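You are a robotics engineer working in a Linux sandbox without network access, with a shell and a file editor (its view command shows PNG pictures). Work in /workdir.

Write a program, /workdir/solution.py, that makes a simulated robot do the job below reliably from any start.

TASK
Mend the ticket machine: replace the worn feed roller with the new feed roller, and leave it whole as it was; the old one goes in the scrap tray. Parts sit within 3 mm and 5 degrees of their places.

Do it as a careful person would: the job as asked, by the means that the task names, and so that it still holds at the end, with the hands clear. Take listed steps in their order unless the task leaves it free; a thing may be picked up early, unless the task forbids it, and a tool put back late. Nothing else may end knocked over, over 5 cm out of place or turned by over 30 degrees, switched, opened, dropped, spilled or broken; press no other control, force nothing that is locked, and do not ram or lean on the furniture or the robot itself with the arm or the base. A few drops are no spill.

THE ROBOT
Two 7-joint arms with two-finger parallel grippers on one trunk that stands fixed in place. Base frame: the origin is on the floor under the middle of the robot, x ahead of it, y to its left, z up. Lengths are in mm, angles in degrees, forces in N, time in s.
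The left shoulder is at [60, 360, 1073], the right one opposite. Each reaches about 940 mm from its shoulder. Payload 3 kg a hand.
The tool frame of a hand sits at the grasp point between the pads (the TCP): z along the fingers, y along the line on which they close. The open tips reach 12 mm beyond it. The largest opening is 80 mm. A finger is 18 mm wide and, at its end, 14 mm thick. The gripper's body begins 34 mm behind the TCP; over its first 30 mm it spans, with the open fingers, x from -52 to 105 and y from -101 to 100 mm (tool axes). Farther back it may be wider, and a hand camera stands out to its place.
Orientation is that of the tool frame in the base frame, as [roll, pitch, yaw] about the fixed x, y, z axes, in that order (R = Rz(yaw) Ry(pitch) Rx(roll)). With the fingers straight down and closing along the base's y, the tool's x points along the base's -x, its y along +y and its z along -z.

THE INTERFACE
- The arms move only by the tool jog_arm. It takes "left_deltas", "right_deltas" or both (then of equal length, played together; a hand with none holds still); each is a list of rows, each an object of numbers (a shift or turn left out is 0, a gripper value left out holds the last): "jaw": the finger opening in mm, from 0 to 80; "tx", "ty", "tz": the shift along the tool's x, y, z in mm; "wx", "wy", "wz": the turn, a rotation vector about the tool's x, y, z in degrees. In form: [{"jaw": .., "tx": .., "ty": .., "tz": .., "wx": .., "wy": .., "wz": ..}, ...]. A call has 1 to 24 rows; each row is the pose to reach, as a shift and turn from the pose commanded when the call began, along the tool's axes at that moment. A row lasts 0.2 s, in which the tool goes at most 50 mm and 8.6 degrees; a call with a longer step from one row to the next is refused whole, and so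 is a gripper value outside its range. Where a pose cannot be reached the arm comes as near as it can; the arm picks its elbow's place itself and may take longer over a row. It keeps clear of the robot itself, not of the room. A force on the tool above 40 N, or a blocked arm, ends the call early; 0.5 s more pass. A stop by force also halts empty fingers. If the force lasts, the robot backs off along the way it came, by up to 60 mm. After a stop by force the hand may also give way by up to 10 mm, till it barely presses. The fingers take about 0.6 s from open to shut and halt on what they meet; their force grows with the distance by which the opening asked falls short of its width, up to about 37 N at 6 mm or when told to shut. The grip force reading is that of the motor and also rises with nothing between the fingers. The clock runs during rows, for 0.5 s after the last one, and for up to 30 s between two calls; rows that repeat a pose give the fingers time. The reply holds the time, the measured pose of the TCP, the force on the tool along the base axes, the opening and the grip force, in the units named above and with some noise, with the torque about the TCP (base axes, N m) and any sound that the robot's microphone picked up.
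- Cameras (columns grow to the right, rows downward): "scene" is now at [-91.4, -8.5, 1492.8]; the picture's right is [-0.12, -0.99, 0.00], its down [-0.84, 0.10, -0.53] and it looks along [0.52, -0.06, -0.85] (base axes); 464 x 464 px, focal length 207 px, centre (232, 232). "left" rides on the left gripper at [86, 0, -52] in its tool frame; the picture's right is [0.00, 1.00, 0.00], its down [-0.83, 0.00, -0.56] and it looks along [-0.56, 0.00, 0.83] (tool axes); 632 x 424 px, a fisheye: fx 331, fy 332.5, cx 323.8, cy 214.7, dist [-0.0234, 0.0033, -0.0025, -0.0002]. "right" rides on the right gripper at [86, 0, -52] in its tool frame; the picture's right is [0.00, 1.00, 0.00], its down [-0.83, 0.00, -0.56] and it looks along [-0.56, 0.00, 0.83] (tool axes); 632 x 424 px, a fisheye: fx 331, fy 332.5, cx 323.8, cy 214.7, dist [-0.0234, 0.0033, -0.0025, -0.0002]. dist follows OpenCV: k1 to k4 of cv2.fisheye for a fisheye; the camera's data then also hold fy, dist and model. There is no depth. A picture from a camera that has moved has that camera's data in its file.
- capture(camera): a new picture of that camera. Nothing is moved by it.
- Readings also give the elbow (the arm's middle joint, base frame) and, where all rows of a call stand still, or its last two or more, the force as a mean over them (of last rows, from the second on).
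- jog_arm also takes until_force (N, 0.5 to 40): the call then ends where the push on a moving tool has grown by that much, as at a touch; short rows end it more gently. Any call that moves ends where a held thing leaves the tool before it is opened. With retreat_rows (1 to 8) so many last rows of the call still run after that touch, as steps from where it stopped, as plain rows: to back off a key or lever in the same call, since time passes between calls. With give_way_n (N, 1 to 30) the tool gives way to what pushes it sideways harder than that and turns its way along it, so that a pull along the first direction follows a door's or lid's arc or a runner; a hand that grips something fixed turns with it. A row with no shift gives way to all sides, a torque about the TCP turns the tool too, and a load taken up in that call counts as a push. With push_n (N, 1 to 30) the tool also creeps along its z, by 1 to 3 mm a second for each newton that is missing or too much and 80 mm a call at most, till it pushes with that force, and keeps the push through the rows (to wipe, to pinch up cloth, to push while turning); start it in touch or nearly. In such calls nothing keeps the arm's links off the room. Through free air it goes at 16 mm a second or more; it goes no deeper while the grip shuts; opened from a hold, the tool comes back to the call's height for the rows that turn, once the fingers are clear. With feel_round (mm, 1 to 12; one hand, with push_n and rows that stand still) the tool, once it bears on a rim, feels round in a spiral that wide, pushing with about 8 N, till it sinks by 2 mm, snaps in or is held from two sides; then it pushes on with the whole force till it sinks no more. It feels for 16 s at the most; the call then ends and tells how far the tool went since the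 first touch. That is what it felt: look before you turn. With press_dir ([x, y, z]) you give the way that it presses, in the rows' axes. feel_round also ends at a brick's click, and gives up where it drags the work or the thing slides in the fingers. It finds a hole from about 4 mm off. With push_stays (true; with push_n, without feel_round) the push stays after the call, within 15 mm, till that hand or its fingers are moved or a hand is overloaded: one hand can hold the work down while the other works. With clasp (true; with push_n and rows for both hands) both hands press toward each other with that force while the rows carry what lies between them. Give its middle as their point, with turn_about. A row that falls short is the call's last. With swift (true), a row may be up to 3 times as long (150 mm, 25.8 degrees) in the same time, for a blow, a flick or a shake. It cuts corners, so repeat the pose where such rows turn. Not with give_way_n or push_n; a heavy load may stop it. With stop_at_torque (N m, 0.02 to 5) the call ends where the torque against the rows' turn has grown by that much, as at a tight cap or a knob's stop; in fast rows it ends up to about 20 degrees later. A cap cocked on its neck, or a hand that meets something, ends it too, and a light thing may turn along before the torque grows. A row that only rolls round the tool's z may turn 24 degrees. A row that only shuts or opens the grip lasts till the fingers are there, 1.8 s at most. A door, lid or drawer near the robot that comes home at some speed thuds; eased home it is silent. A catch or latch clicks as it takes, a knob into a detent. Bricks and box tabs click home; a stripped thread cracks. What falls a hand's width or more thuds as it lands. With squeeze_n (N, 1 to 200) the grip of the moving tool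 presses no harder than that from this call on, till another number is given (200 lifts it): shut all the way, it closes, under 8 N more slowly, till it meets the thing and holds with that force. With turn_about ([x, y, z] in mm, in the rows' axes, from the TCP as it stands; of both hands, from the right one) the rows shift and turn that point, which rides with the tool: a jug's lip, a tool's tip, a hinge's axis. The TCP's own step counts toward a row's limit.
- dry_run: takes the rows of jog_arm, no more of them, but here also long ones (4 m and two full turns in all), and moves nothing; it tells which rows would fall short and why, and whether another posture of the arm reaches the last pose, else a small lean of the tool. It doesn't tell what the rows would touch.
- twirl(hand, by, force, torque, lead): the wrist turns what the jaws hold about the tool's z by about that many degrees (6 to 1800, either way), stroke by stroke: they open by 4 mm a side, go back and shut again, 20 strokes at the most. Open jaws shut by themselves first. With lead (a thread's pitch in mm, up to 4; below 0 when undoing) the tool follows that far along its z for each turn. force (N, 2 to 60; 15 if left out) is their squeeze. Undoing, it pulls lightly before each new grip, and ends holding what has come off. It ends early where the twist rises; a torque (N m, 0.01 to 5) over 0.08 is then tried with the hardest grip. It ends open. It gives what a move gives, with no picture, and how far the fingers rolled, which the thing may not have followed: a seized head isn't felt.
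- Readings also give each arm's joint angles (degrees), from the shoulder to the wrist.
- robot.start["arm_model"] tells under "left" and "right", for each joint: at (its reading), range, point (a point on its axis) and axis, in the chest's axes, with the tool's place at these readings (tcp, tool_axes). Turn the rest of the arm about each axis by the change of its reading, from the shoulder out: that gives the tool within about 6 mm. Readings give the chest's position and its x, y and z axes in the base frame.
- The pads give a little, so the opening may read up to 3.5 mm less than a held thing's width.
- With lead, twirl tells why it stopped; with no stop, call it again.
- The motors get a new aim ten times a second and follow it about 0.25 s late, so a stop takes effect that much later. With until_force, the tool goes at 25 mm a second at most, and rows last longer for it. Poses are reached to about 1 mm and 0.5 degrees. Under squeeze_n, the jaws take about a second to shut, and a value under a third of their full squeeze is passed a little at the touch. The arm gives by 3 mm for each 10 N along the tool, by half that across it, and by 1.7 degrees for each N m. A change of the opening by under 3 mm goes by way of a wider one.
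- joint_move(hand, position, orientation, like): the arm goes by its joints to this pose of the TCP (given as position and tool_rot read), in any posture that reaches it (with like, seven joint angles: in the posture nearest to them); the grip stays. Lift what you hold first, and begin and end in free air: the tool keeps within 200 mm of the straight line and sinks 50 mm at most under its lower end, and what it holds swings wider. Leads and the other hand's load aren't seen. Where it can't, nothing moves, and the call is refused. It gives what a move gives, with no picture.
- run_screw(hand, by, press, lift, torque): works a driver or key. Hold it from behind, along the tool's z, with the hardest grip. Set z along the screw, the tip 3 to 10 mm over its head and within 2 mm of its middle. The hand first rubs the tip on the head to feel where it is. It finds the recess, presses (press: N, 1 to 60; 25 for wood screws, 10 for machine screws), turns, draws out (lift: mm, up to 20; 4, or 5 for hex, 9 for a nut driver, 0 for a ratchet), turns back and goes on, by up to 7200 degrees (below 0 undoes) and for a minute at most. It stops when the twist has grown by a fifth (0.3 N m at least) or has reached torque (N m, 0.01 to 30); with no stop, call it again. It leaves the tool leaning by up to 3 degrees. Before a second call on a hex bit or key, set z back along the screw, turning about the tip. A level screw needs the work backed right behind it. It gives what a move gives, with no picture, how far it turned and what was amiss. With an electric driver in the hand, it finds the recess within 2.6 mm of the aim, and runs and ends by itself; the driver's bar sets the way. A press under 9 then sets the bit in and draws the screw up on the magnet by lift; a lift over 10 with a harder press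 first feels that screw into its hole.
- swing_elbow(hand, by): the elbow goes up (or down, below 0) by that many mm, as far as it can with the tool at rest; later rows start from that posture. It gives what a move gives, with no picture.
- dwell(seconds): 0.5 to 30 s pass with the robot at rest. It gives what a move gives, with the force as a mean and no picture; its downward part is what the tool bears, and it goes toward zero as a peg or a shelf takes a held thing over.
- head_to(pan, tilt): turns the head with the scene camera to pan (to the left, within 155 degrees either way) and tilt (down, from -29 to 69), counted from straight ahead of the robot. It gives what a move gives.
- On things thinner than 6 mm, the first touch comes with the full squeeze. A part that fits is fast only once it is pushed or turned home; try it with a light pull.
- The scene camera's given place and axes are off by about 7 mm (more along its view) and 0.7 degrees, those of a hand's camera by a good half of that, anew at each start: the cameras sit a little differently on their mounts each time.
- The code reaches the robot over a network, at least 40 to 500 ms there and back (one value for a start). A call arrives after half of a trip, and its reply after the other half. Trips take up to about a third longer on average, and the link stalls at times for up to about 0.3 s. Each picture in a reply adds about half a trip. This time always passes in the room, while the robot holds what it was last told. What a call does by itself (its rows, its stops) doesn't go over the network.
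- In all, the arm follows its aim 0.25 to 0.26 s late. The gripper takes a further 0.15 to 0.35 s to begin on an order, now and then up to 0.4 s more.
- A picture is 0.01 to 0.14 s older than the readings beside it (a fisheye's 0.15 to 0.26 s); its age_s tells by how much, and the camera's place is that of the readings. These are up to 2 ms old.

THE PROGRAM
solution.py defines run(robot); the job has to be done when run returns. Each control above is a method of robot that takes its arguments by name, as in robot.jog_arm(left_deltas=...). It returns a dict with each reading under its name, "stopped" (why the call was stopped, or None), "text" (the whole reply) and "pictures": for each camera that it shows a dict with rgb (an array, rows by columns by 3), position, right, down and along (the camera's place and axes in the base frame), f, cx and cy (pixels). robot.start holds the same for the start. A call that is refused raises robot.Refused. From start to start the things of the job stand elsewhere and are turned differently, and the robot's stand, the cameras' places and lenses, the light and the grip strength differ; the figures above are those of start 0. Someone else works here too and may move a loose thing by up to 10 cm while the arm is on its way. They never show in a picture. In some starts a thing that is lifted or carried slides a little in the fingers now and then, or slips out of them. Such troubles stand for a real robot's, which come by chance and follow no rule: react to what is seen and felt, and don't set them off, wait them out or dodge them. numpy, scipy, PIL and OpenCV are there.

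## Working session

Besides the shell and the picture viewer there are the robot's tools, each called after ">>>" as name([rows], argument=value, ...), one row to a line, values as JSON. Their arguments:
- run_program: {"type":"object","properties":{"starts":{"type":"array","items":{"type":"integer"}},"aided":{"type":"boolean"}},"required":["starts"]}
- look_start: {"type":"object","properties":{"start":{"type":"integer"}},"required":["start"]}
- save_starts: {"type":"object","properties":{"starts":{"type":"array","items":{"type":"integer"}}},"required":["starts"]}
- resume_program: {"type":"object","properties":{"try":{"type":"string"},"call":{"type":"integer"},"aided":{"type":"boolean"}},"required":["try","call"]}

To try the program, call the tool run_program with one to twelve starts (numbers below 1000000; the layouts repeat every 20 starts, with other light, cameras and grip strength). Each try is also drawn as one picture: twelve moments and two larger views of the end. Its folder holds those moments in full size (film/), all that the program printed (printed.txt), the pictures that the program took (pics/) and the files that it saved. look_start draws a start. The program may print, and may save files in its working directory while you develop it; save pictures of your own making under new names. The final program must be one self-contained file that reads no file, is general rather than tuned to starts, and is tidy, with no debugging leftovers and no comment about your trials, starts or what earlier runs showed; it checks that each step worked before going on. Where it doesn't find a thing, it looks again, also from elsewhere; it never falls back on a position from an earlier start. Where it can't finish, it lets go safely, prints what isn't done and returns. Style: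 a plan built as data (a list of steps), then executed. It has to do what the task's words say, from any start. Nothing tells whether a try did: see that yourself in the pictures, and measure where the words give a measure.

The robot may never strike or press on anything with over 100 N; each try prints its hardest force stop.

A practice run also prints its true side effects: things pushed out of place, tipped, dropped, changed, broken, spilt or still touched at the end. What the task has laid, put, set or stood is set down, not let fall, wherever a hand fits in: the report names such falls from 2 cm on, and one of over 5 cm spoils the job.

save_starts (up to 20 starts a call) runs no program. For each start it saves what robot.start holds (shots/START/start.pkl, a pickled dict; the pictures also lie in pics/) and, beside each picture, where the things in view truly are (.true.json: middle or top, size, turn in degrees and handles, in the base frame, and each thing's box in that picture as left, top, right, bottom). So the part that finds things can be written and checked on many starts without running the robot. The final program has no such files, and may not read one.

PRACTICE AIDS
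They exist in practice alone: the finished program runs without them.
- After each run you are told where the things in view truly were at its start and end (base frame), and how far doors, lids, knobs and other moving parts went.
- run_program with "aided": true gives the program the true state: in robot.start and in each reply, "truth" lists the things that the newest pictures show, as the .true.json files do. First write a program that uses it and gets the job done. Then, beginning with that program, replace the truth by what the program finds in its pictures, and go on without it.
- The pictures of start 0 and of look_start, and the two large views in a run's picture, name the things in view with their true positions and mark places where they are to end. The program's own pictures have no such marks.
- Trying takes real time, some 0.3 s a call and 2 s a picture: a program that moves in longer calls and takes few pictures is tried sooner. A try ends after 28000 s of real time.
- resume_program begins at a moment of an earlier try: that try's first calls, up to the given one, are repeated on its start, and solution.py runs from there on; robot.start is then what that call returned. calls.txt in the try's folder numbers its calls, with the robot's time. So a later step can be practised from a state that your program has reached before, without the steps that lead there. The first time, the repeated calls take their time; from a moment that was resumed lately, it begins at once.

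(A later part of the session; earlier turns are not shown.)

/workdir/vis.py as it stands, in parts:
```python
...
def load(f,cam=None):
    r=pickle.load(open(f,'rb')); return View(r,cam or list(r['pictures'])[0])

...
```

>>> run_program(starts=[0,1,2,3,5,8,9,12,16,17,18,19], aided=true)

```text
start 0: the program ran to its end; ended at 15 s after 11 calls; force stops 0; side effects: none; picture: runs/008_start0/film.png
truly, at the start (base frame, mm): ticket machine middle [386.0, -154.0, 824.0], turned -97.0 degrees; new feed roller middle [412.0, -46.0, 799.0], turned -90.0 degrees; bearing clip middle [358.0, -100.0, 846.0], turned -97.0 degrees; bearing clip middle [345.0, -199.0, 846.0], turned -97.0 degrees; worn feed roller middle [352.0, -144.0, 831.0], turned -7.0 degrees; kiosk scrap top [389.0, 51.0, 784.0], turned -62.0 degrees; rubber stamp middle [660.0, -410.0, 909.0], turned -80.0 degrees; ink pad middle [680.0, -550.0, 878.0], turned -90.0 degrees; parcel scale tare button middle [576.0, -200.0, 844.0], slid to -0.0 (shut 0.0, open 2.0); parcel scale middle [695.0, -140.0, 970.0], turned -90.0 degrees; scrap tray middle [389.0, 51.0, 791.0], turned -62.0 degrees; marker pen middle [600.0, -720.0, 879.0], turned -20.0 degrees; stapler arm middle [920.0, -472.0, 911.0], turned to -0.0 degrees (shut 0.0, open 9.0); stapler middle [920.0, -470.0, 886.0], turned -75.0 degrees; top supply unit drawer middle [762.0, -610.0, 744.0], slid to 0.0 (shut 0.0, open 445.0)
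truly, at the end (base frame, mm): ticket machine middle [386.0, -154.0, 824.0], turned -97.0 degrees; new feed roller middle [412.0, -46.0, 799.0], turned -90.0 degrees; bearing clip middle [358.0, -100.0, 846.0], turned -97.0 degrees; bearing clip middle [345.0, -199.0, 846.0], turned -97.0 degrees; worn feed roller middle [352.0, -144.0, 831.0], turned -7.0 degrees; kiosk scrap top [389.0, 51.0, 784.0], turned -62.0 degrees; scrap tray middle [389.0, 51.0, 791.0], turned -62.0 degrees; parcel scale tare button middle [576.0, -200.0, 844.0], slid to -0.0 (shut 0.0, open 2.0); rubber stamp middle [660.0, -410.0, 909.0], turned -80.0 degrees; ink pad middle [680.0, -550.0, 878.0], turned -90.0 degrees; marker pen middle [600.0, -720.0, 879.0], turned -20.0 degrees; parcel scale middle [695.0, -140.0, 970.0], turned -90.0 degrees
truly, parts that move: parcel scale tare button slides from 0 (shut) to 2 (open) mm: -0 at the start, -0 to -0 on the way, -0 at the end; stapler arm turns from 0 (shut) to 9 (open) degrees: -0 at the start, -0 to -0 on the way, -0 at the end; top supply unit drawer slides from 0 (shut) to 445 (open) mm: 0 at the start, 0 to 0 on the way, 0 at the end
w0 t 3.4 [ 412.7   -38.3  1027.6    -0.07   34.3    -0.07] F [1.0, 0.9, -0.3] T [0.01, 0.0, 0.0] gap 80.2 0.0 stop None {}
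w1 t 5.2 [ 392.8  -155.4   927.9     2.04   34.26   -6.6 ] F [0.5, 0.0, 0.6] T [0.0, 0.03, -0.04] gap 80.2 0.0 stop None {}
w2 t 7.5 [ 297.1  -142.4   932.9    -0.8   -15.89   -7.13] F [-0.6, -0.2, 0.3] T [0.01, -0.01, 0.02] gap 80.2 0.1 stop None {}
w3 t 10.9 [ 353.2  -137.9   938.2     3.71    3.14  -96.95] F [0.2, 0.3, 0.0] T [-0.01, -0.01, 0.0] gap 80.2 0.1 stop None {}
w4 t 14.6 [413.3  110.5  987.8   -0.19  34.4    0.06] F [0.7, 0.5, 0.4] T [-0.02, 0.01, 0.0] gap 80.2 0.1 stop None {}

start 1: the program ran to its end; ended at 15 s after 11 calls; force stops 0; side effects: none; picture: runs/008_start1/film.png
truly, at the start (base frame, mm): ticket machine middle [545.0, -51.0, 824.0], turned -95.0 degrees; new feed roller middle [562.0, 54.0, 799.0], turned -90.0 degrees; bearing clip middle [514.0, 1.0, 846.0], turned -95.0 degrees; bearing clip middle [505.0, -97.0, 846.0], turned -95.0 degrees; worn feed roller middle [510.0, -43.0, 831.0], turned -167.0 degrees; kiosk scrap top [606.0, 166.0, 784.0], turned -90.0 degrees; scrap tray middle [606.0, 166.0, 791.0], turned -90.0 degrees; parcel scale tare button middle [726.0, -100.0, 844.0], slid to -0.0 (shut 0.0, open 2.0); rubber stamp middle [810.0, -310.0, 909.0], turned -80.0 degrees; ink pad middle [830.0, -450.0, 878.0], turned -90.0 degrees
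truly, at the end (base frame, mm): ticket machine middle [545.0, -51.0, 824.0], turned -95.0 degrees; new feed roller middle [562.0, 54.0, 799.0], turned -90.0 degrees; bearing clip middle [514.0, 1.0, 846.0], turned -95.0 degrees; bearing clip middle [505.0, -97.0, 846.0], turned -95.0 degrees; worn feed roller middle [510.0, -43.0, 831.0], turned -167.0 degrees; kiosk scrap top [606.0, 166.0, 784.0], turned -90.0 degrees; scrap tray middle [606.0, 166.0, 791.0], turned -90.0 degrees; parcel scale tare button middle [726.0, -100.0, 844.0], slid to -0.0 (shut 0.0, open 2.0); parcel scale middle [845.0, -40.0, 970.0], turned -90.0 degrees
truly, parts that move: parcel scale tare button slides from 0 (shut) to 2 (open) mm: -0 at the start, -0 to -0 on the way, -0 at the end
w0 t 3.8 [ 572.4    60.4  1026.      0.1    34.3    -0.03] F [-0.3, -0.8, -0.2] T [0.0, -0.03, -0.03] gap 80.1 0.0 stop None {}
w1 t 5.5 [552.6  -51.1  930.     1.46  34.18  -4.75] F [0.2, 0.2, -0.2] T [0.0, 0.01, 0.01] gap 80.1 0.0 stop None {}
w2 t 7.8 [454.   -40.7  934.3   -0.79 -15.89  -4.98] F [0.5, -0.1, 1.0] T [-0.04, -0.02, -0.01] gap 80.1 0.0 stop None {}
w3 t 11.1 [511.6  -35.3  935.9    3.41   3.27 -95.05] F [-0.5, -0.3, 0.1] T [0.02, -0.02, 0.03] gap 80.1 0.1 stop None {}
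w4 t 14.7 [571.1  211.7  989.7   -0.26  34.3   -0.01] F [-1.0, 2.0, -0.5] T [0.02, -0.03, -0.02] gap 80.1 0.0 stop None {}

start 2: the program ran to its end; ended at 18 s after 11 calls; force stops 0; side effects: none; picture: runs/008_start2/film.png
truly, at the start (base frame, mm): ticket machine middle [462.0, -110.0, 824.0], turned -87.0 degrees; new feed roller middle [462.0, 4.0, 799.0], turned -90.0 degrees; bearing clip middle [424.0, -62.0, 846.0], turned -87.0 degrees; bearing clip middle [430.0, -161.0, 846.0], turned -87.0 degrees; worn feed roller middle [426.0, -107.0, 831.0], turned 3.0 degrees; kiosk scrap top [482.0, 106.0, 784.0], turned -97.0 degrees; rubber stamp middle [710.0, -360.0, 909.0], turned -80.0 degrees; ink pad middle [730.0, -500.0, 878.0], turned -90.0 degrees; scrap tray middle [482.0, 106.0, 791.0], turned -97.0 degrees; parcel scale tare button middle [626.0, -150.0, 844.0], slid to -0.0 (shut 0.0, open 2.0); marker pen middle [650.0, -670.0, 879.0], turned -20.0 degrees; parcel scale middle [745.0, -90.0, 970.0], turned -90.0 degrees; top supply unit drawer middle [812.0, -560.0, 744.0], slid to 0.0 (shut 0.0, open 445.0); stapler arm middle [970.0, -422.0, 911.0], turned to -0.0 degrees (shut 0.0, open 9.0); stapler middle [970.0, -420.0, 886.0], turned -75.0 degrees
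truly, at the end (base frame, mm): ticket machine middle [462.0, -110.0, 824.0], turned -87.0 degrees; new feed roller middle [462.0, 4.0, 799.0], turned -90.0 degrees; bearing clip middle [424.0, -62.0, 846.0], turned -87.0 degrees; bearing clip middle [430.0, -161.0, 846.0], turned -87.0 degrees; worn feed roller middle [426.0, -107.0, 831.0], turned 3.0 degrees; kiosk scrap top [482.0, 106.0, 784.0], turned -97.0 degrees; scrap tray middle [482.0, 106.0, 791.0], turned -97.0 degrees; parcel scale tare button middle [626.0, -150.0, 844.0], slid to -0.0 (shut 0.0, open 2.0); parcel scale middle [745.0, -90.0, 970.0], turned -90.0 degrees; marker pen middle [650.0, -670.0, 879.0], turned -20.0 degrees; ink pad middle [730.0, -500.0, 878.0], turned -90.0 degrees; rubber stamp middle [710.0, -360.0, 909.0], turned -80.0 degrees
truly, parts that move: parcel scale tare button slides from 0 (shut) to 2 (open) mm: -0 at the start, -0 to -0 on the way, -0 at the end; top supply unit drawer slides from 0 (shut) to 445 (open) mm: 0 at the start, 0 to 0 on the way, 0 at the end; stapler arm turns from 0 (shut) to 9 (open) degrees: -0 at the start, -0 to -0 on the way, -0 at the end
w0 t 4.1 [ 489.5    -2.2  1028.8    -0.07   34.3    -0.07] F [-0.1, -0.4, -0.6] T [-0.01, -0.01, 0.05] gap 79.9 0.0 stop None {}
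w1 t 6.5 [ 469.1  -109.5   928.4    -0.69   34.1     3.11] F [0.1, 1.0, -0.1] T [0.0, -0.02, 0.03] gap 79.9 0.1 stop None {}
w2 t 9.5 [ 370.9  -114.4   932.9     0.19  -15.8     2.75] F [0.9, -0.7, 0.0] T [-0.02, 0.01, 0.01] gap 79.9 0.0 stop None {}
w3 t 13.4 [426.7  -98.3  936.8    3.26   3.29 -86.86] F [0.3, 0.2, 0.0] T [-0.02, -0.04, -0.01] gap 79.9 0.1 stop None {}
w4 t 17.4 [488.5  147.8  987.5   -0.23  34.4   -0.1 ] F [-0.7, -0.4, 0.3] T [-0.01, 0.0, -0.01] gap 79.9 0.1 stop None {}

start 3: the program ran to its end; ended at 16 s after 11 calls; force stops 0; side effects: none; picture: runs/008_start3/film.png
truly, at the start (base frame, mm): ticket machine middle [377.0, -65.0, 824.0], turned -86.0 degrees; new feed roller middle [362.0, 54.0, 799.0], turned -90.0 degrees; bearing clip middle [339.0, -18.0, 846.0], turned -86.0 degrees; bearing clip middle [346.0, -117.0, 846.0], turned -86.0 degrees; worn feed roller middle [341.0, -63.0, 831.0], turned 4.0 degrees; kiosk scrap top [346.0, 162.0, 784.0], turned -101.0 degrees; rubber stamp middle [610.0, -310.0, 909.0], turned -80.0 degrees; ink pad middle [630.0, -450.0, 878.0], turned -90.0 degrees; parcel scale tare button middle [526.0, -100.0, 844.0], slid to -0.0 (shut 0.0, open 2.0); parcel scale middle [645.0, -40.0, 970.0], turned -90.0 degrees; stapler arm middle [870.0, -371.0, 911.0], turned to -0.0 degrees (shut 0.0, open 9.0); stapler middle [870.0, -370.0, 886.0], turned -75.0 degrees; marker pen middle [550.0, -620.0, 879.0], turned -20.0 degrees; scrap tray middle [346.0, 162.0, 791.0], turned -101.0 degrees
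truly, at the end (base frame, mm): ticket machine middle [377.0, -65.0, 824.0], turned -86.0 degrees; new feed roller middle [362.0, 54.0, 799.0], turned -90.0 degrees; bearing clip middle [339.0, -18.0, 846.0], turned -86.0 degrees; bearing clip middle [346.0, -117.0, 846.0], turned -86.0 degrees; worn feed roller middle [341.0, -63.0, 831.0], turned 4.0 degrees; kiosk scrap top [346.0, 162.0, 784.0], turned -101.0 degrees; scrap tray middle [346.0, 162.0, 791.0], turned -101.0 degrees; marker pen middle [550.0, -620.0, 879.0], turned -20.0 degrees; parcel scale tare button middle [526.0, -100.0, 844.0], slid to -0.0 (shut 0.0, open 2.0); ink pad middle [630.0, -450.0, 878.0], turned -90.0 degrees; parcel scale middle [645.0, -40.0, 970.0], turned -90.0 degrees; rubber stamp middle [610.0, -310.0, 909.0], turned -80.0 degrees; calculator middle [670.0, -720.0, 880.0], turned -98.0 degrees
truly, parts that move: parcel scale tare button slides from 0 (shut) to 2 (open) mm: -0 at the start, -0 to -0 on the way, -0 at the end; stapler arm turns from 0 (shut) to 9 (open) degrees: -0 at the start, -0 to -0 on the way, -0 at the end
w0 t 4.3 [ 404.9    41.4  1028.1    -0.16   34.1    -0.04] F [-0.4, -0.4, 1.1] T [-0.01, -0.01, 0.0] gap 80.2 0.0 stop None {}
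w1 t 6.1 [382.5  -61.8  930.3   -0.8   34.3    4.02] F [-0.2, -0.2, -0.6] T [0.02, -0.01, 0.0] gap 80.2 0.0 stop None {}
w2 t 8.5 [286.   -73.1  932.3    0.48 -16.1    4.06] F [0.2, 0.1, 0.4] T [0.01, -0.02, 0.0] gap 80.2 0.1 stop None {}
w3 t 11.9 [342.4  -53.7  935.3    2.92   3.45 -86.15] F [0.8, 0.5, 0.0] T [-0.01, -0.02, 0.01] gap 80.2 0.1 stop None {}
w4 t 15.4 [404.7  193.2  988.5   -0.13  34.1   -0.13] F [-0.6, -0.2, 0.0] T [0.02, 0.01, -0.01] gap 80.2 0.1 stop None {}

start 5: the program ran to its end; ended at 15 s after 11 calls; force stops 0; side effects: none; picture: runs/008_start5/film.png
truly, at the start (base frame, mm): ticket machine middle [542.0, -120.0, 824.0], turned -99.0 degrees; new feed roller middle [562.0, 4.0, 799.0], turned -90.0 degrees; bearing clip middle [515.0, -66.0, 846.0], turned -99.0 degrees; bearing clip middle [500.0, -164.0, 846.0], turned -99.0 degrees; worn feed roller middle [508.0, -110.0, 831.0], turned -9.0 degrees; kiosk scrap top [586.0, 95.0, 784.0], turned 86.0 degrees; scrap tray middle [586.0, 95.0, 791.0], turned 86.0 degrees; parcel scale tare button middle [726.0, -150.0, 844.0], slid to -0.0 (shut 0.0, open 2.0); rubber stamp middle [810.0, -360.0, 909.0], turned -80.0 degrees; ink pad middle [830.0, -500.0, 878.0], turned -90.0 degrees; parcel scale middle [845.0, -90.0, 970.0], turned -90.0 degrees
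truly, at the end (base frame, mm): ticket machine middle [542.0, -120.0, 824.0], turned -99.0 degrees; new feed roller middle [562.0, 4.0, 799.0], turned -90.0 degrees; bearing clip middle [515.0, -66.0, 846.0], turned -99.0 degrees; bearing clip middle [500.0, -164.0, 846.0], turned -99.0 degrees; worn feed roller middle [508.0, -110.0, 831.0], turned -9.0 degrees; kiosk scrap top [586.0, 95.0, 784.0], turned 86.0 degrees; scrap tray middle [586.0, 95.0, 791.0], turned 86.0 degrees; parcel scale tare button middle [726.0, -150.0, 844.0], slid to -0.0 (shut 0.0, open 2.0); parcel scale middle [845.0, -90.0, 970.0], turned -90.0 degrees
truly, parts that move: parcel scale tare button slides from 0 (shut) to 2 (open) mm: -0 at the start, -0 to -0 on the way, -0 at the end
w0 t 3.9 [ 568.4    -3.3  1028.5     0.19   34.1    -0.06] F [0.5, 0.1, 0.2] T [0.0, 0.03, 0.01] gap 80.0 0.1 stop None {}
w1 t 5.7 [ 549.4  -121.5   928.4     2.5    34.24   -8.67] F [0.6, -0.4, -0.4] T [-0.01, -0.01, -0.02] gap 80.0 0.0 stop None {}
w2 t 8.0 [ 452.1  -106.5   933.6    -1.26  -15.87   -9.04] F [0.0, 0.6, 0.2] T [0.02, -0.01, -0.01] gap 80.0 0.0 stop None {}
w3 t 11.3 [ 509.6  -101.1   936.6     3.53    3.03  -98.75] F [0.4, -0.3, 0.4] T [0.01, 0.02, 0.03] gap 80.0 0.0 stop None {}
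w4 t 14.7 [570.   144.5  989.3    0.06  34.    -0.19] F [0.2, -0.1, -0.2] T [0.02, -0.04, -0.02] gap 80.0 0.1 stop None {}

start 8: the program ran to its end; ended at 17 s after 11 calls; force stops 0; side effects: none; picture: runs/008_start8/film.png
truly, at the start (base frame, mm): ticket machine middle [542.0, -64.0, 824.0], turned -86.0 degrees; new feed roller middle [562.0, 54.0, 799.0], turned -90.0 degrees; bearing clip middle [504.0, -17.0, 846.0], turned -86.0 degrees; bearing clip middle [510.0, -116.0, 846.0], turned -86.0 degrees; worn feed roller middle [506.0, -61.0, 831.0], turned 4.0 degrees; kiosk scrap top [596.0, 182.0, 784.0], turned -70.0 degrees; scrap tray middle [596.0, 182.0, 791.0], turned -70.0 degrees; rubber stamp middle [810.0, -310.0, 909.0], turned -80.0 degrees; parcel scale tare button middle [726.0, -100.0, 844.0], slid to -0.0 (shut 0.0, open 2.0); ink pad middle [830.0, -450.0, 878.0], turned -90.0 degrees
truly, at the end (base frame, mm): ticket machine middle [542.0, -64.0, 824.0], turned -86.0 degrees; new feed roller middle [562.0, 54.0, 799.0], turned -90.0 degrees; bearing clip middle [504.0, -17.0, 846.0], turned -86.0 degrees; bearing clip middle [510.0, -116.0, 846.0], turned -86.0 degrees; worn feed roller middle [506.0, -61.0, 831.0], turned 4.0 degrees; kiosk scrap top [596.0, 182.0, 784.0], turned -70.0 degrees; scrap tray middle [596.0, 182.0, 791.0], turned -70.0 degrees; parcel scale tare button middle [726.0, -100.0, 844.0], slid to -0.0 (shut 0.0, open 2.0); parcel scale middle [845.0, -40.0, 970.0], turned -90.0 degrees
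truly, parts that move: parcel scale tare button slides from 0 (shut) to 2 (open) mm: -0 at the start, -0 to -0 on the way, -0 at the end
w0 t 4.9 [ 568.8    42.6  1027.8     0.19   34.4    -0.06] F [0.5, -0.4, -0.9] T [0.03, 0.02, 0.03] gap 80.0 0.0 stop None {}
w1 t 6.8 [550.3  -63.5  930.3   -1.25  34.08   4.08] F [0.8, 0.4, 0.5] T [0.01, 0.0, 0.02] gap 80.0 0.2 stop None {}
w2 t 9.3 [450.8  -69.8  932.1    0.36 -15.9    3.95] F [-0.6, 0.0, 1.0] T [0.01, -0.02, 0.0] gap 80.0 0.0 stop None {}
w3 t 12.7 [506.6  -53.2  936.8    3.38   3.47 -85.86] F [-0.5, 0.1, -1.0] T [0.01, -0.01, 0.02] gap 80.0 0.1 stop None {}
w4 t 16.2 [569.2  193.2  987.    -0.07  34.4   -0.07] F [0.9, -0.5, -0.9] T [-0.01, -0.03, 0.03] gap 80.0 0.0 stop None {}

start 9: the program ran to its end; ended at 15 s after 11 calls; force stops 0; side effects: none; picture: runs/008_start9/film.png
truly, at the start (base frame, mm): ticket machine middle [492.0, 35.0, 824.0], turned -95.0 degrees; new feed roller middle [462.0, 154.0, 799.0], turned -90.0 degrees; bearing clip middle [462.0, 87.0, 846.0], turned -95.0 degrees; bearing clip middle [453.0, -11.0, 846.0], turned -95.0 degrees; worn feed roller middle [457.0, 43.0, 831.0], turned -5.0 degrees; kiosk scrap top [462.0, 245.0, 784.0], turned -80.0 degrees; rubber stamp middle [710.0, -210.0, 909.0], turned -80.0 degrees; parcel scale tare button middle [626.0, 0.0, 844.0], slid to -0.0 (shut 0.0, open 2.0); ink pad middle [730.0, -350.0, 878.0], turned -90.0 degrees; scrap tray middle [462.0, 245.0, 791.0], turned -80.0 degrees; parcel scale middle [745.0, 60.0, 970.0], turned -90.0 degrees; stapler arm middle [970.0, -272.0, 911.0], turned to -0.0 degrees (shut 0.0, open 9.0); marker pen middle [650.0, -520.0, 879.0], turned -20.0 degrees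; stapler middle [970.0, -270.0, 886.0], turned -75.0 degrees
truly, at the end (base frame, mm): ticket machine middle [492.0, 35.0, 824.0], turned -95.0 degrees; new feed roller middle [462.0, 154.0, 799.0], turned -90.0 degrees; bearing clip middle [462.0, 87.0, 846.0], turned -95.0 degrees; bearing clip middle [453.0, -11.0, 846.0], turned -95.0 degrees; worn feed roller middle [457.0, 43.0, 831.0], turned -5.0 degrees; kiosk scrap top [462.0, 245.0, 784.0], turned -80.0 degrees; scrap tray middle [462.0, 245.0, 791.0], turned -80.0 degrees; parcel scale tare button middle [626.0, 0.0, 844.0], slid to -0.0 (shut 0.0, open 2.0); parcel scale middle [745.0, 60.0, 970.0], turned -90.0 degrees; marker pen middle [650.0, -520.0, 879.0], turned -20.0 degrees; ink pad middle [730.0, -350.0, 878.0], turned -90.0 degrees
truly, parts that move: parcel scale tare button slides from 0 (shut) to 2 (open) mm: -0 at the start, -0 to -0 on the way, -0 at the end; stapler arm turns from 0 (shut) to 9 (open) degrees: -0 at the start, -0 to -0 on the way, -0 at the end
w0 t 4.5 [ 517.6   148.5  1029.1    -0.1    34.1     0.03] F [-0.4, 0.6, 0.7] T [-0.04, 0.0, 0.04] gap 80.3 0.1 stop None {}
w1 t 6.2 [502.    33.4  928.8    1.66  34.27  -4.81] F [-0.3, 0.7, 0.5] T [0.03, 0.01, 0.02] gap 80.3 0.1 stop None {}
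w2 t 8.5 [399.6   44.9  932.4   -0.81 -15.89  -5.08] F [0.8, 0.7, -0.2] T [0.01, 0.03, 0.01] gap 80.3 0.1 stop None {}
w3 t 11.8 [457.5   49.2  936.     3.33   3.36 -94.95] F [-0.7, 0.4, 0.2] T [0.01, -0.03, 0.02] gap 80.3 0.1 stop None {}
w4 t 15.2 [518.9  298.3  988.4    0.1   34.    -0.03] F [-0.1, 0.7, 0.1] T [0.01, 0.02, -0.01] gap 80.3 0.1 stop None {}

start 12: the program ran to its end; ended at 17 s after 11 calls; force stops 0; side effects: none; picture: runs/008_start12/film.png
truly, at the start (base frame, mm): ticket machine middle [415.0, 49.0, 824.0], turned -92.0 degrees; new feed roller middle [412.0, 154.0, 799.0], turned -90.0 degrees; bearing clip middle [381.0, 100.0, 846.0], turned -92.0 degrees; bearing clip middle [378.0, 1.0, 846.0], turned -92.0 degrees; worn feed roller middle [380.0, 56.0, 831.0], turned -164.0 degrees; kiosk scrap top [445.0, 227.0, 784.0], turned -90.0 degrees; rubber stamp middle [660.0, -210.0, 909.0], turned -80.0 degrees; scrap tray middle [445.0, 227.0, 791.0], turned -90.0 degrees; parcel scale tare button middle [576.0, 0.0, 844.0], slid to -0.0 (shut 0.0, open 2.0); parcel scale middle [695.0, 60.0, 970.0], turned -90.0 degrees; ink pad middle [680.0, -350.0, 878.0], turned -90.0 degrees; stapler arm middle [920.0, -272.0, 911.0], turned to -0.0 degrees (shut 0.0, open 9.0); stapler middle [920.0, -270.0, 886.0], turned -75.0 degrees
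truly, at the end (base frame, mm): ticket machine middle [415.0, 49.0, 824.0], turned -92.0 degrees; new feed roller middle [412.0, 154.0, 799.0], turned -90.0 degrees; bearing clip middle [381.0, 100.0, 846.0], turned -92.0 degrees; bearing clip middle [378.0, 1.0, 846.0], turned -92.0 degrees; worn feed roller middle [380.0, 56.0, 831.0], turned -164.0 degrees; kiosk scrap top [445.0, 227.0, 784.0], turned -90.0 degrees; scrap tray middle [445.0, 227.0, 791.0], turned -90.0 degrees; marker pen middle [600.0, -520.0, 879.0], turned -20.0 degrees; parcel scale tare button middle [576.0, 0.0, 844.0], slid to -0.0 (shut 0.0, open 2.0); parcel scale middle [695.0, 60.0, 970.0], turned -90.0 degrees; ink pad middle [680.0, -350.0, 878.0], turned -90.0 degrees; calculator middle [720.0, -620.0, 880.0], turned -98.0 degrees
truly, parts that move: parcel scale tare button slides from 0 (shut) to 2 (open) mm: -0 at the start, -0 to -0 on the way, -0 at the end; stapler arm turns from 0 (shut) to 9 (open) degrees: -0 at the start, -0 to -0 on the way, -0 at the end
w0 t 4.8 [ 442.7   159.7  1028.1     0.1    34.2    -0.03] F [0.3, 0.3, -0.9] T [0.03, 0.0, 0.04] gap 80.0 0.1 stop None {}
w1 t 6.7 [421.3   48.3  929.2    0.5   34.4   -1.91] F [0.4, 0.0, -1.1] T [-0.02, -0.04, -0.03] gap 80.0 0.0 stop None {}
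w2 t 9.3 [323.9   54.   932.7   -0.11 -16.2   -2.16] F [1.3, -0.4, -0.3] T [-0.01, 0.02, 0.0] gap 80.0 0.0 stop None {}
w3 t 12.9 [380.5   62.6  936.9    3.13   3.18 -91.86] F [0.2, 0.5, -0.1] T [-0.03, 0.01, 0.0] gap 80.0 0.1 stop None {}
w4 t 16.4 [442.4  310.4  988.5   -0.19  34.     0.06] F [-0.2, 0.0, 0.0] T [0.0, -0.02, -0.01] gap 80.0 0.1 stop None {}

start 16: the program ran to its end; ended at 14 s after 11 calls; force stops 0; side effects: none; picture: runs/008_start16/film.png
truly, at the start (base frame, mm): ticket machine middle [492.0, -67.0, 824.0], turned -83.0 degrees; new feed roller middle [512.0, 54.0, 799.0], turned -90.0 degrees; bearing clip middle [451.0, -23.0, 846.0], turned -83.0 degrees; bearing clip middle [464.0, -121.0, 846.0], turned -83.0 degrees; worn feed roller middle [456.0, -67.0, 831.0], turned 7.0 degrees; kiosk scrap top [548.0, 189.0, 784.0], turned 90.0 degrees; rubber stamp middle [760.0, -310.0, 909.0], turned -80.0 degrees; scrap tray middle [548.0, 189.0, 791.0], turned 90.0 degrees; ink pad middle [780.0, -450.0, 878.0], turned -90.0 degrees; parcel scale tare button middle [676.0, -100.0, 844.0], slid to -0.0 (shut 0.0, open 2.0); marker pen middle [700.0, -620.0, 879.0], turned -20.0 degrees; parcel scale middle [795.0, -40.0, 970.0], turned -90.0 degrees
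truly, at the end (base frame, mm): ticket machine middle [492.0, -67.0, 824.0], turned -83.0 degrees; new feed roller middle [512.0, 54.0, 799.0], turned -90.0 degrees; bearing clip middle [451.0, -23.0, 846.0], turned -83.0 degrees; bearing clip middle [464.0, -121.0, 846.0], turned -83.0 degrees; worn feed roller middle [456.0, -67.0, 831.0], turned 7.0 degrees; kiosk scrap top [548.0, 189.0, 784.0], turned 90.0 degrees; scrap tray middle [548.0, 189.0, 791.0], turned 90.0 degrees; parcel scale tare button middle [676.0, -100.0, 844.0], slid to -0.0 (shut 0.0, open 2.0); parcel scale middle [795.0, -40.0, 970.0], turned -90.0 degrees; marker pen middle [700.0, -620.0, 879.0], turned -20.0 degrees
truly, parts that move: parcel scale tare button slides from 0 (shut) to 2 (open) mm: -0 at the start, -0 to -0 on the way, -0 at the end
w0 t 3.8 [ 517.5    40.1  1027.      0.07   34.2     0.07] F [0.3, -0.1, -0.3] T [-0.05, -0.01, 0.0] gap 80.2 0.0 stop None {}
w1 t 5.5 [501.   -69.2  929.6   -1.98  33.96   6.76] F [1.1, -0.3, -0.3] T [0.02, 0.02, 0.0] gap 80.2 0.1 stop None {}
w2 t 7.9 [401.5  -76.7  934.7    0.68 -15.6    7.11] F [1.0, 0.1, 0.3] T [0.04, -0.01, -0.01] gap 80.2 0.0 stop None {}
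w3 t 11.2 [454.8  -58.3  935.9    3.18   3.75 -83.05] F [-0.1, -0.3, -0.3] T [0.03, -0.01, 0.01] gap 80.2 0.2 stop None {}
w4 t 14.3 [519.8  189.9  987.9   -0.33  34.    -0.08] F [0.5, -1.0, -0.4] T [0.03, 0.01, 0.01] gap 80.2 0.0 stop None {}

start 17: the program ran to its end; ended at 14 s after 11 calls; force stops 0; side effects: none; picture: runs/008_start17/film.png
truly, at the start (base frame, mm): ticket machine middle [339.0, -171.0, 824.0], turned -88.0 degrees; new feed roller middle [362.0, -46.0, 799.0], turned -90.0 degrees; bearing clip middle [302.0, -123.0, 846.0], turned -88.0 degrees; bearing clip middle [306.0, -222.0, 846.0], turned -88.0 degrees; worn feed roller middle [303.0, -167.0, 831.0], turned 2.0 degrees; kiosk scrap top [382.0, 50.0, 784.0], turned -77.0 degrees; parcel scale middle [645.0, -140.0, 970.0], turned -90.0 degrees; rubber stamp middle [610.0, -410.0, 909.0], turned -80.0 degrees; parcel scale tare button middle [526.0, -200.0, 844.0], slid to -0.0 (shut 0.0, open 2.0); ink pad middle [630.0, -550.0, 878.0], turned -90.0 degrees; scrap tray middle [382.0, 50.0, 791.0], turned -77.0 degrees; marker pen middle [550.0, -720.0, 879.0], turned -20.0 degrees; label printer plug middle [1070.0, -120.0, 940.0], turned -90.0 degrees
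truly, at the end (base frame, mm): ticket machine middle [339.0, -171.0, 824.0], turned -88.0 degrees; new feed roller middle [362.0, -46.0, 799.0], turned -90.0 degrees; bearing clip middle [302.0, -123.0, 846.0], turned -88.0 degrees; bearing clip middle [306.0, -222.0, 846.0], turned -88.0 degrees; worn feed roller middle [303.0, -167.0, 831.0], turned 2.0 degrees; kiosk scrap top [382.0, 50.0, 784.0], turned -77.0 degrees; scrap tray middle [382.0, 50.0, 791.0], turned -77.0 degrees; rubber stamp middle [610.0, -410.0, 909.0], turned -80.0 degrees; ink pad middle [630.0, -550.0, 878.0], turned -90.0 degrees; parcel scale tare button middle [526.0, -200.0, 844.0], slid to -0.0 (shut 0.0, open 2.0); marker pen middle [550.0, -720.0, 879.0], turned -20.0 degrees; parcel scale middle [645.0, -140.0, 970.0], turned -90.0 degrees
truly, parts that move: parcel scale tare button slides from 0 (shut) to 2 (open) mm: -0 at the start, -0 to -0 on the way, -0 at the end
w0 t 3.6 [ 365.6   -62.4  1026.1     0.04   34.2     0.16] F [0.3, 0.2, -0.2] T [0.0, 0.03, -0.02] gap 80.2 0.0 stop None {}
w1 t 5.2 [ 345.1  -172.4   931.7    -0.64   34.4     1.51] F [0.0, 0.4, -0.2] T [-0.03, -0.01, 0.01] gap 80.2 0.1 stop None {}
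w2 t 7.5 [ 249.1  -172.9   931.7     0.35  -16.      2.48] F [0.1, -0.6, 0.0] T [-0.03, -0.01, -0.03] gap 80.2 0.2 stop None {}
w3 t 10.7 [ 303.9  -159.8   937.3     3.47    3.26  -88.26] F [-0.1, -0.4, 0.2] T [0.02, -0.01, -0.03] gap 80.2 0.2 stop None {}
w4 t 13.9 [364.8   87.4  988.    -0.02  34.3    0.36] F [-0.1, 0.3, -0.4] T [0.0, 0.01, -0.02] gap 80.2 0.1 stop None {}

start 18: the program ran to its end; ended at 18 s after 11 calls; force stops 0; side effects: none; picture: runs/008_start18/film.png
truly, at the start (base frame, mm): ticket machine middle [507.0, 35.0, 824.0], turned -100.0 degrees; new feed roller middle [512.0, 154.0, 799.0], turned -90.0 degrees; bearing clip middle [481.0, 90.0, 846.0], turned -100.0 degrees; bearing clip middle [464.0, -8.0, 846.0], turned -100.0 degrees; worn feed roller middle [473.0, 46.0, 831.0], turned -10.0 degrees; kiosk scrap top [539.0, 235.0, 784.0], turned -95.0 degrees; scrap tray middle [539.0, 235.0, 791.0], turned -95.0 degrees; parcel scale tare button middle [676.0, 0.0, 844.0], slid to -0.0 (shut 0.0, open 2.0); rubber stamp middle [760.0, -210.0, 909.0], turned -80.0 degrees; ink pad middle [780.0, -350.0, 878.0], turned -90.0 degrees; parcel scale middle [795.0, 60.0, 970.0], turned -90.0 degrees
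truly, at the end (base frame, mm): ticket machine middle [507.0, 35.0, 824.0], turned -100.0 degrees; new feed roller middle [512.0, 154.0, 799.0], turned -90.0 degrees; bearing clip middle [481.0, 90.0, 846.0], turned -100.0 degrees; bearing clip middle [464.0, -8.0, 846.0], turned -100.0 degrees; worn feed roller middle [473.0, 46.0, 831.0], turned -10.0 degrees; kiosk scrap top [539.0, 235.0, 784.0], turned -95.0 degrees; scrap tray middle [539.0, 235.0, 791.0], turned -95.0 degrees; parcel scale tare button middle [676.0, 0.0, 844.0], slid to -0.0 (shut 0.0, open 2.0); parcel scale middle [795.0, 60.0, 970.0], turned -90.0 degrees; marker pen middle [700.0, -520.0, 879.0], turned -20.0 degrees
truly, parts that move: parcel scale tare button slides from 0 (shut) to 2 (open) mm: -0 at the start, -0 to -0 on the way, -0 at the end
w0 t 5.6 [ 533.6  149.5 1029.5    0.    34.2    0. ] F [0.8, 0.0, 0.3] T [0.02, 0.0, -0.01] gap 80.0 0.0 stop None {}
w1 t 7.5 [514.6   34.6  926.8    3.    34.31  -9.7 ] F [-0.4, 0.7, 0.2] T [0.06, 0.03, 0.03] gap 80.0 0.1 stop None {}
w2 t 10.0 [418.4   52.2  935.3   -1.47 -15.85  -9.85] F [0.4, 0.4, -0.1] T [-0.01, 0.0, 0.01] gap 80.0 0.1 stop None {}
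w3 t 13.6 [473.1   53.7  934.7    3.78   3.47 -99.93] F [-0.2, 1.0, -0.4] T [-0.01, 0.02, 0.02] gap 80.0 0.1 stop None {}
w4 t 17.4 [535.9  300.9  988.1   -0.46  34.    -0.21] F [-0.3, 0.4, 0.1] T [0.02, -0.02, 0.0] gap 80.0 0.1 stop None {}

start 19: the program ran to its end; ended at 16 s after 11 calls; force stops 0; side effects: none; picture: runs/008_start19/film.png
truly, at the start (base frame, mm): ticket machine middle [438.0, -117.0, 824.0], turned -102.0 degrees; new feed roller middle [412.0, 4.0, 799.0], turned -90.0 degrees; bearing clip middle [413.0, -61.0, 846.0], turned -102.0 degrees; bearing clip middle [393.0, -158.0, 846.0], turned -102.0 degrees; worn feed roller middle [404.0, -104.0, 831.0], turned -12.0 degrees; kiosk scrap top [424.0, 94.0, 784.0], turned -92.0 degrees; rubber stamp middle [660.0, -360.0, 909.0], turned -80.0 degrees; scrap tray middle [424.0, 94.0, 791.0], turned -92.0 degrees; ink pad middle [680.0, -500.0, 878.0], turned -90.0 degrees; parcel scale tare button middle [576.0, -150.0, 844.0], slid to -0.0 (shut 0.0, open 2.0); parcel scale middle [695.0, -90.0, 970.0], turned -90.0 degrees; marker pen middle [600.0, -670.0, 879.0], turned -20.0 degrees
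truly, at the end (base frame, mm): ticket machine middle [438.0, -117.0, 824.0], turned -102.0 degrees; new feed roller middle [412.0, 4.0, 799.0], turned -90.0 degrees; bearing clip middle [413.0, -61.0, 846.0], turned -102.0 degrees; bearing clip middle [393.0, -158.0, 846.0], turned -102.0 degrees; worn feed roller middle [404.0, -104.0, 831.0], turned -12.0 degrees; kiosk scrap top [424.0, 94.0, 784.0], turned -92.0 degrees; scrap tray middle [424.0, 94.0, 791.0], turned -92.0 degrees; parcel scale tare button middle [576.0, -150.0, 844.0], slid to -0.0 (shut 0.0, open 2.0); parcel scale middle [695.0, -90.0, 970.0], turned -90.0 degrees; marker pen middle [600.0, -670.0, 879.0], turned -20.0 degrees; ink pad middle [680.0, -500.0, 878.0], turned -90.0 degrees; rubber stamp middle [660.0, -360.0, 909.0], turned -80.0 degrees
truly, parts that move: parcel scale tare button slides from 0 (shut) to 2 (open) mm: -0 at the start, -0 to -0 on the way, -0 at the end
w0 t 3.6 [ 465.      0.8  1027.1    -0.13   34.1     0.13] F [-0.1, -0.2, -0.1] T [0.01, -0.03, 0.01] gap 79.8 0.1 stop None {}
w1 t 5.7 [ 444.   -119.3   930.      3.96   34.34  -11.92] F [-0.3, 0.4, 0.6] T [0.0, -0.01, 0.02] gap 79.8 0.0 stop None {}
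w2 t 8.3 [349.8  -98.6  931.7   -1.91 -16.02 -11.47] F [0.0, -0.1, -0.3] T [0.01, 0.0, 0.0] gap 79.8 0.1 stop None {}
w3 t 12.0 [ 406.9   -96.8   937.8     3.62    3.36 -102.13] F [0.6, 0.7, -0.6] T [0.0, -0.01, 0.01] gap 79.8 0.1 stop None {}
w4 t 16.0 [465.4  150.5  989.    -0.1   33.9    0.03] F [-0.5, 0.4, -0.6] T [0.01, 0.02, 0.0] gap 79.8 0.2 stop None {}
```

```bash
cd /workdir; python3 - <<'E'
import pickle,cv2,numpy as np
S=[0,1,2,3,5,8,9,12,16,17,18,19]
ims=[pickle.load(open(f'runs/008_start{i}/w0.pkl','rb'))['pictures']['left']['rgb'][:,:,::-1] for i in S]
cv2.imwrite('a.png',np.vstack([np.hstack(ims[i:i+3]) for i in range(0,12,3)]))
E
```

```text
(no output)
```

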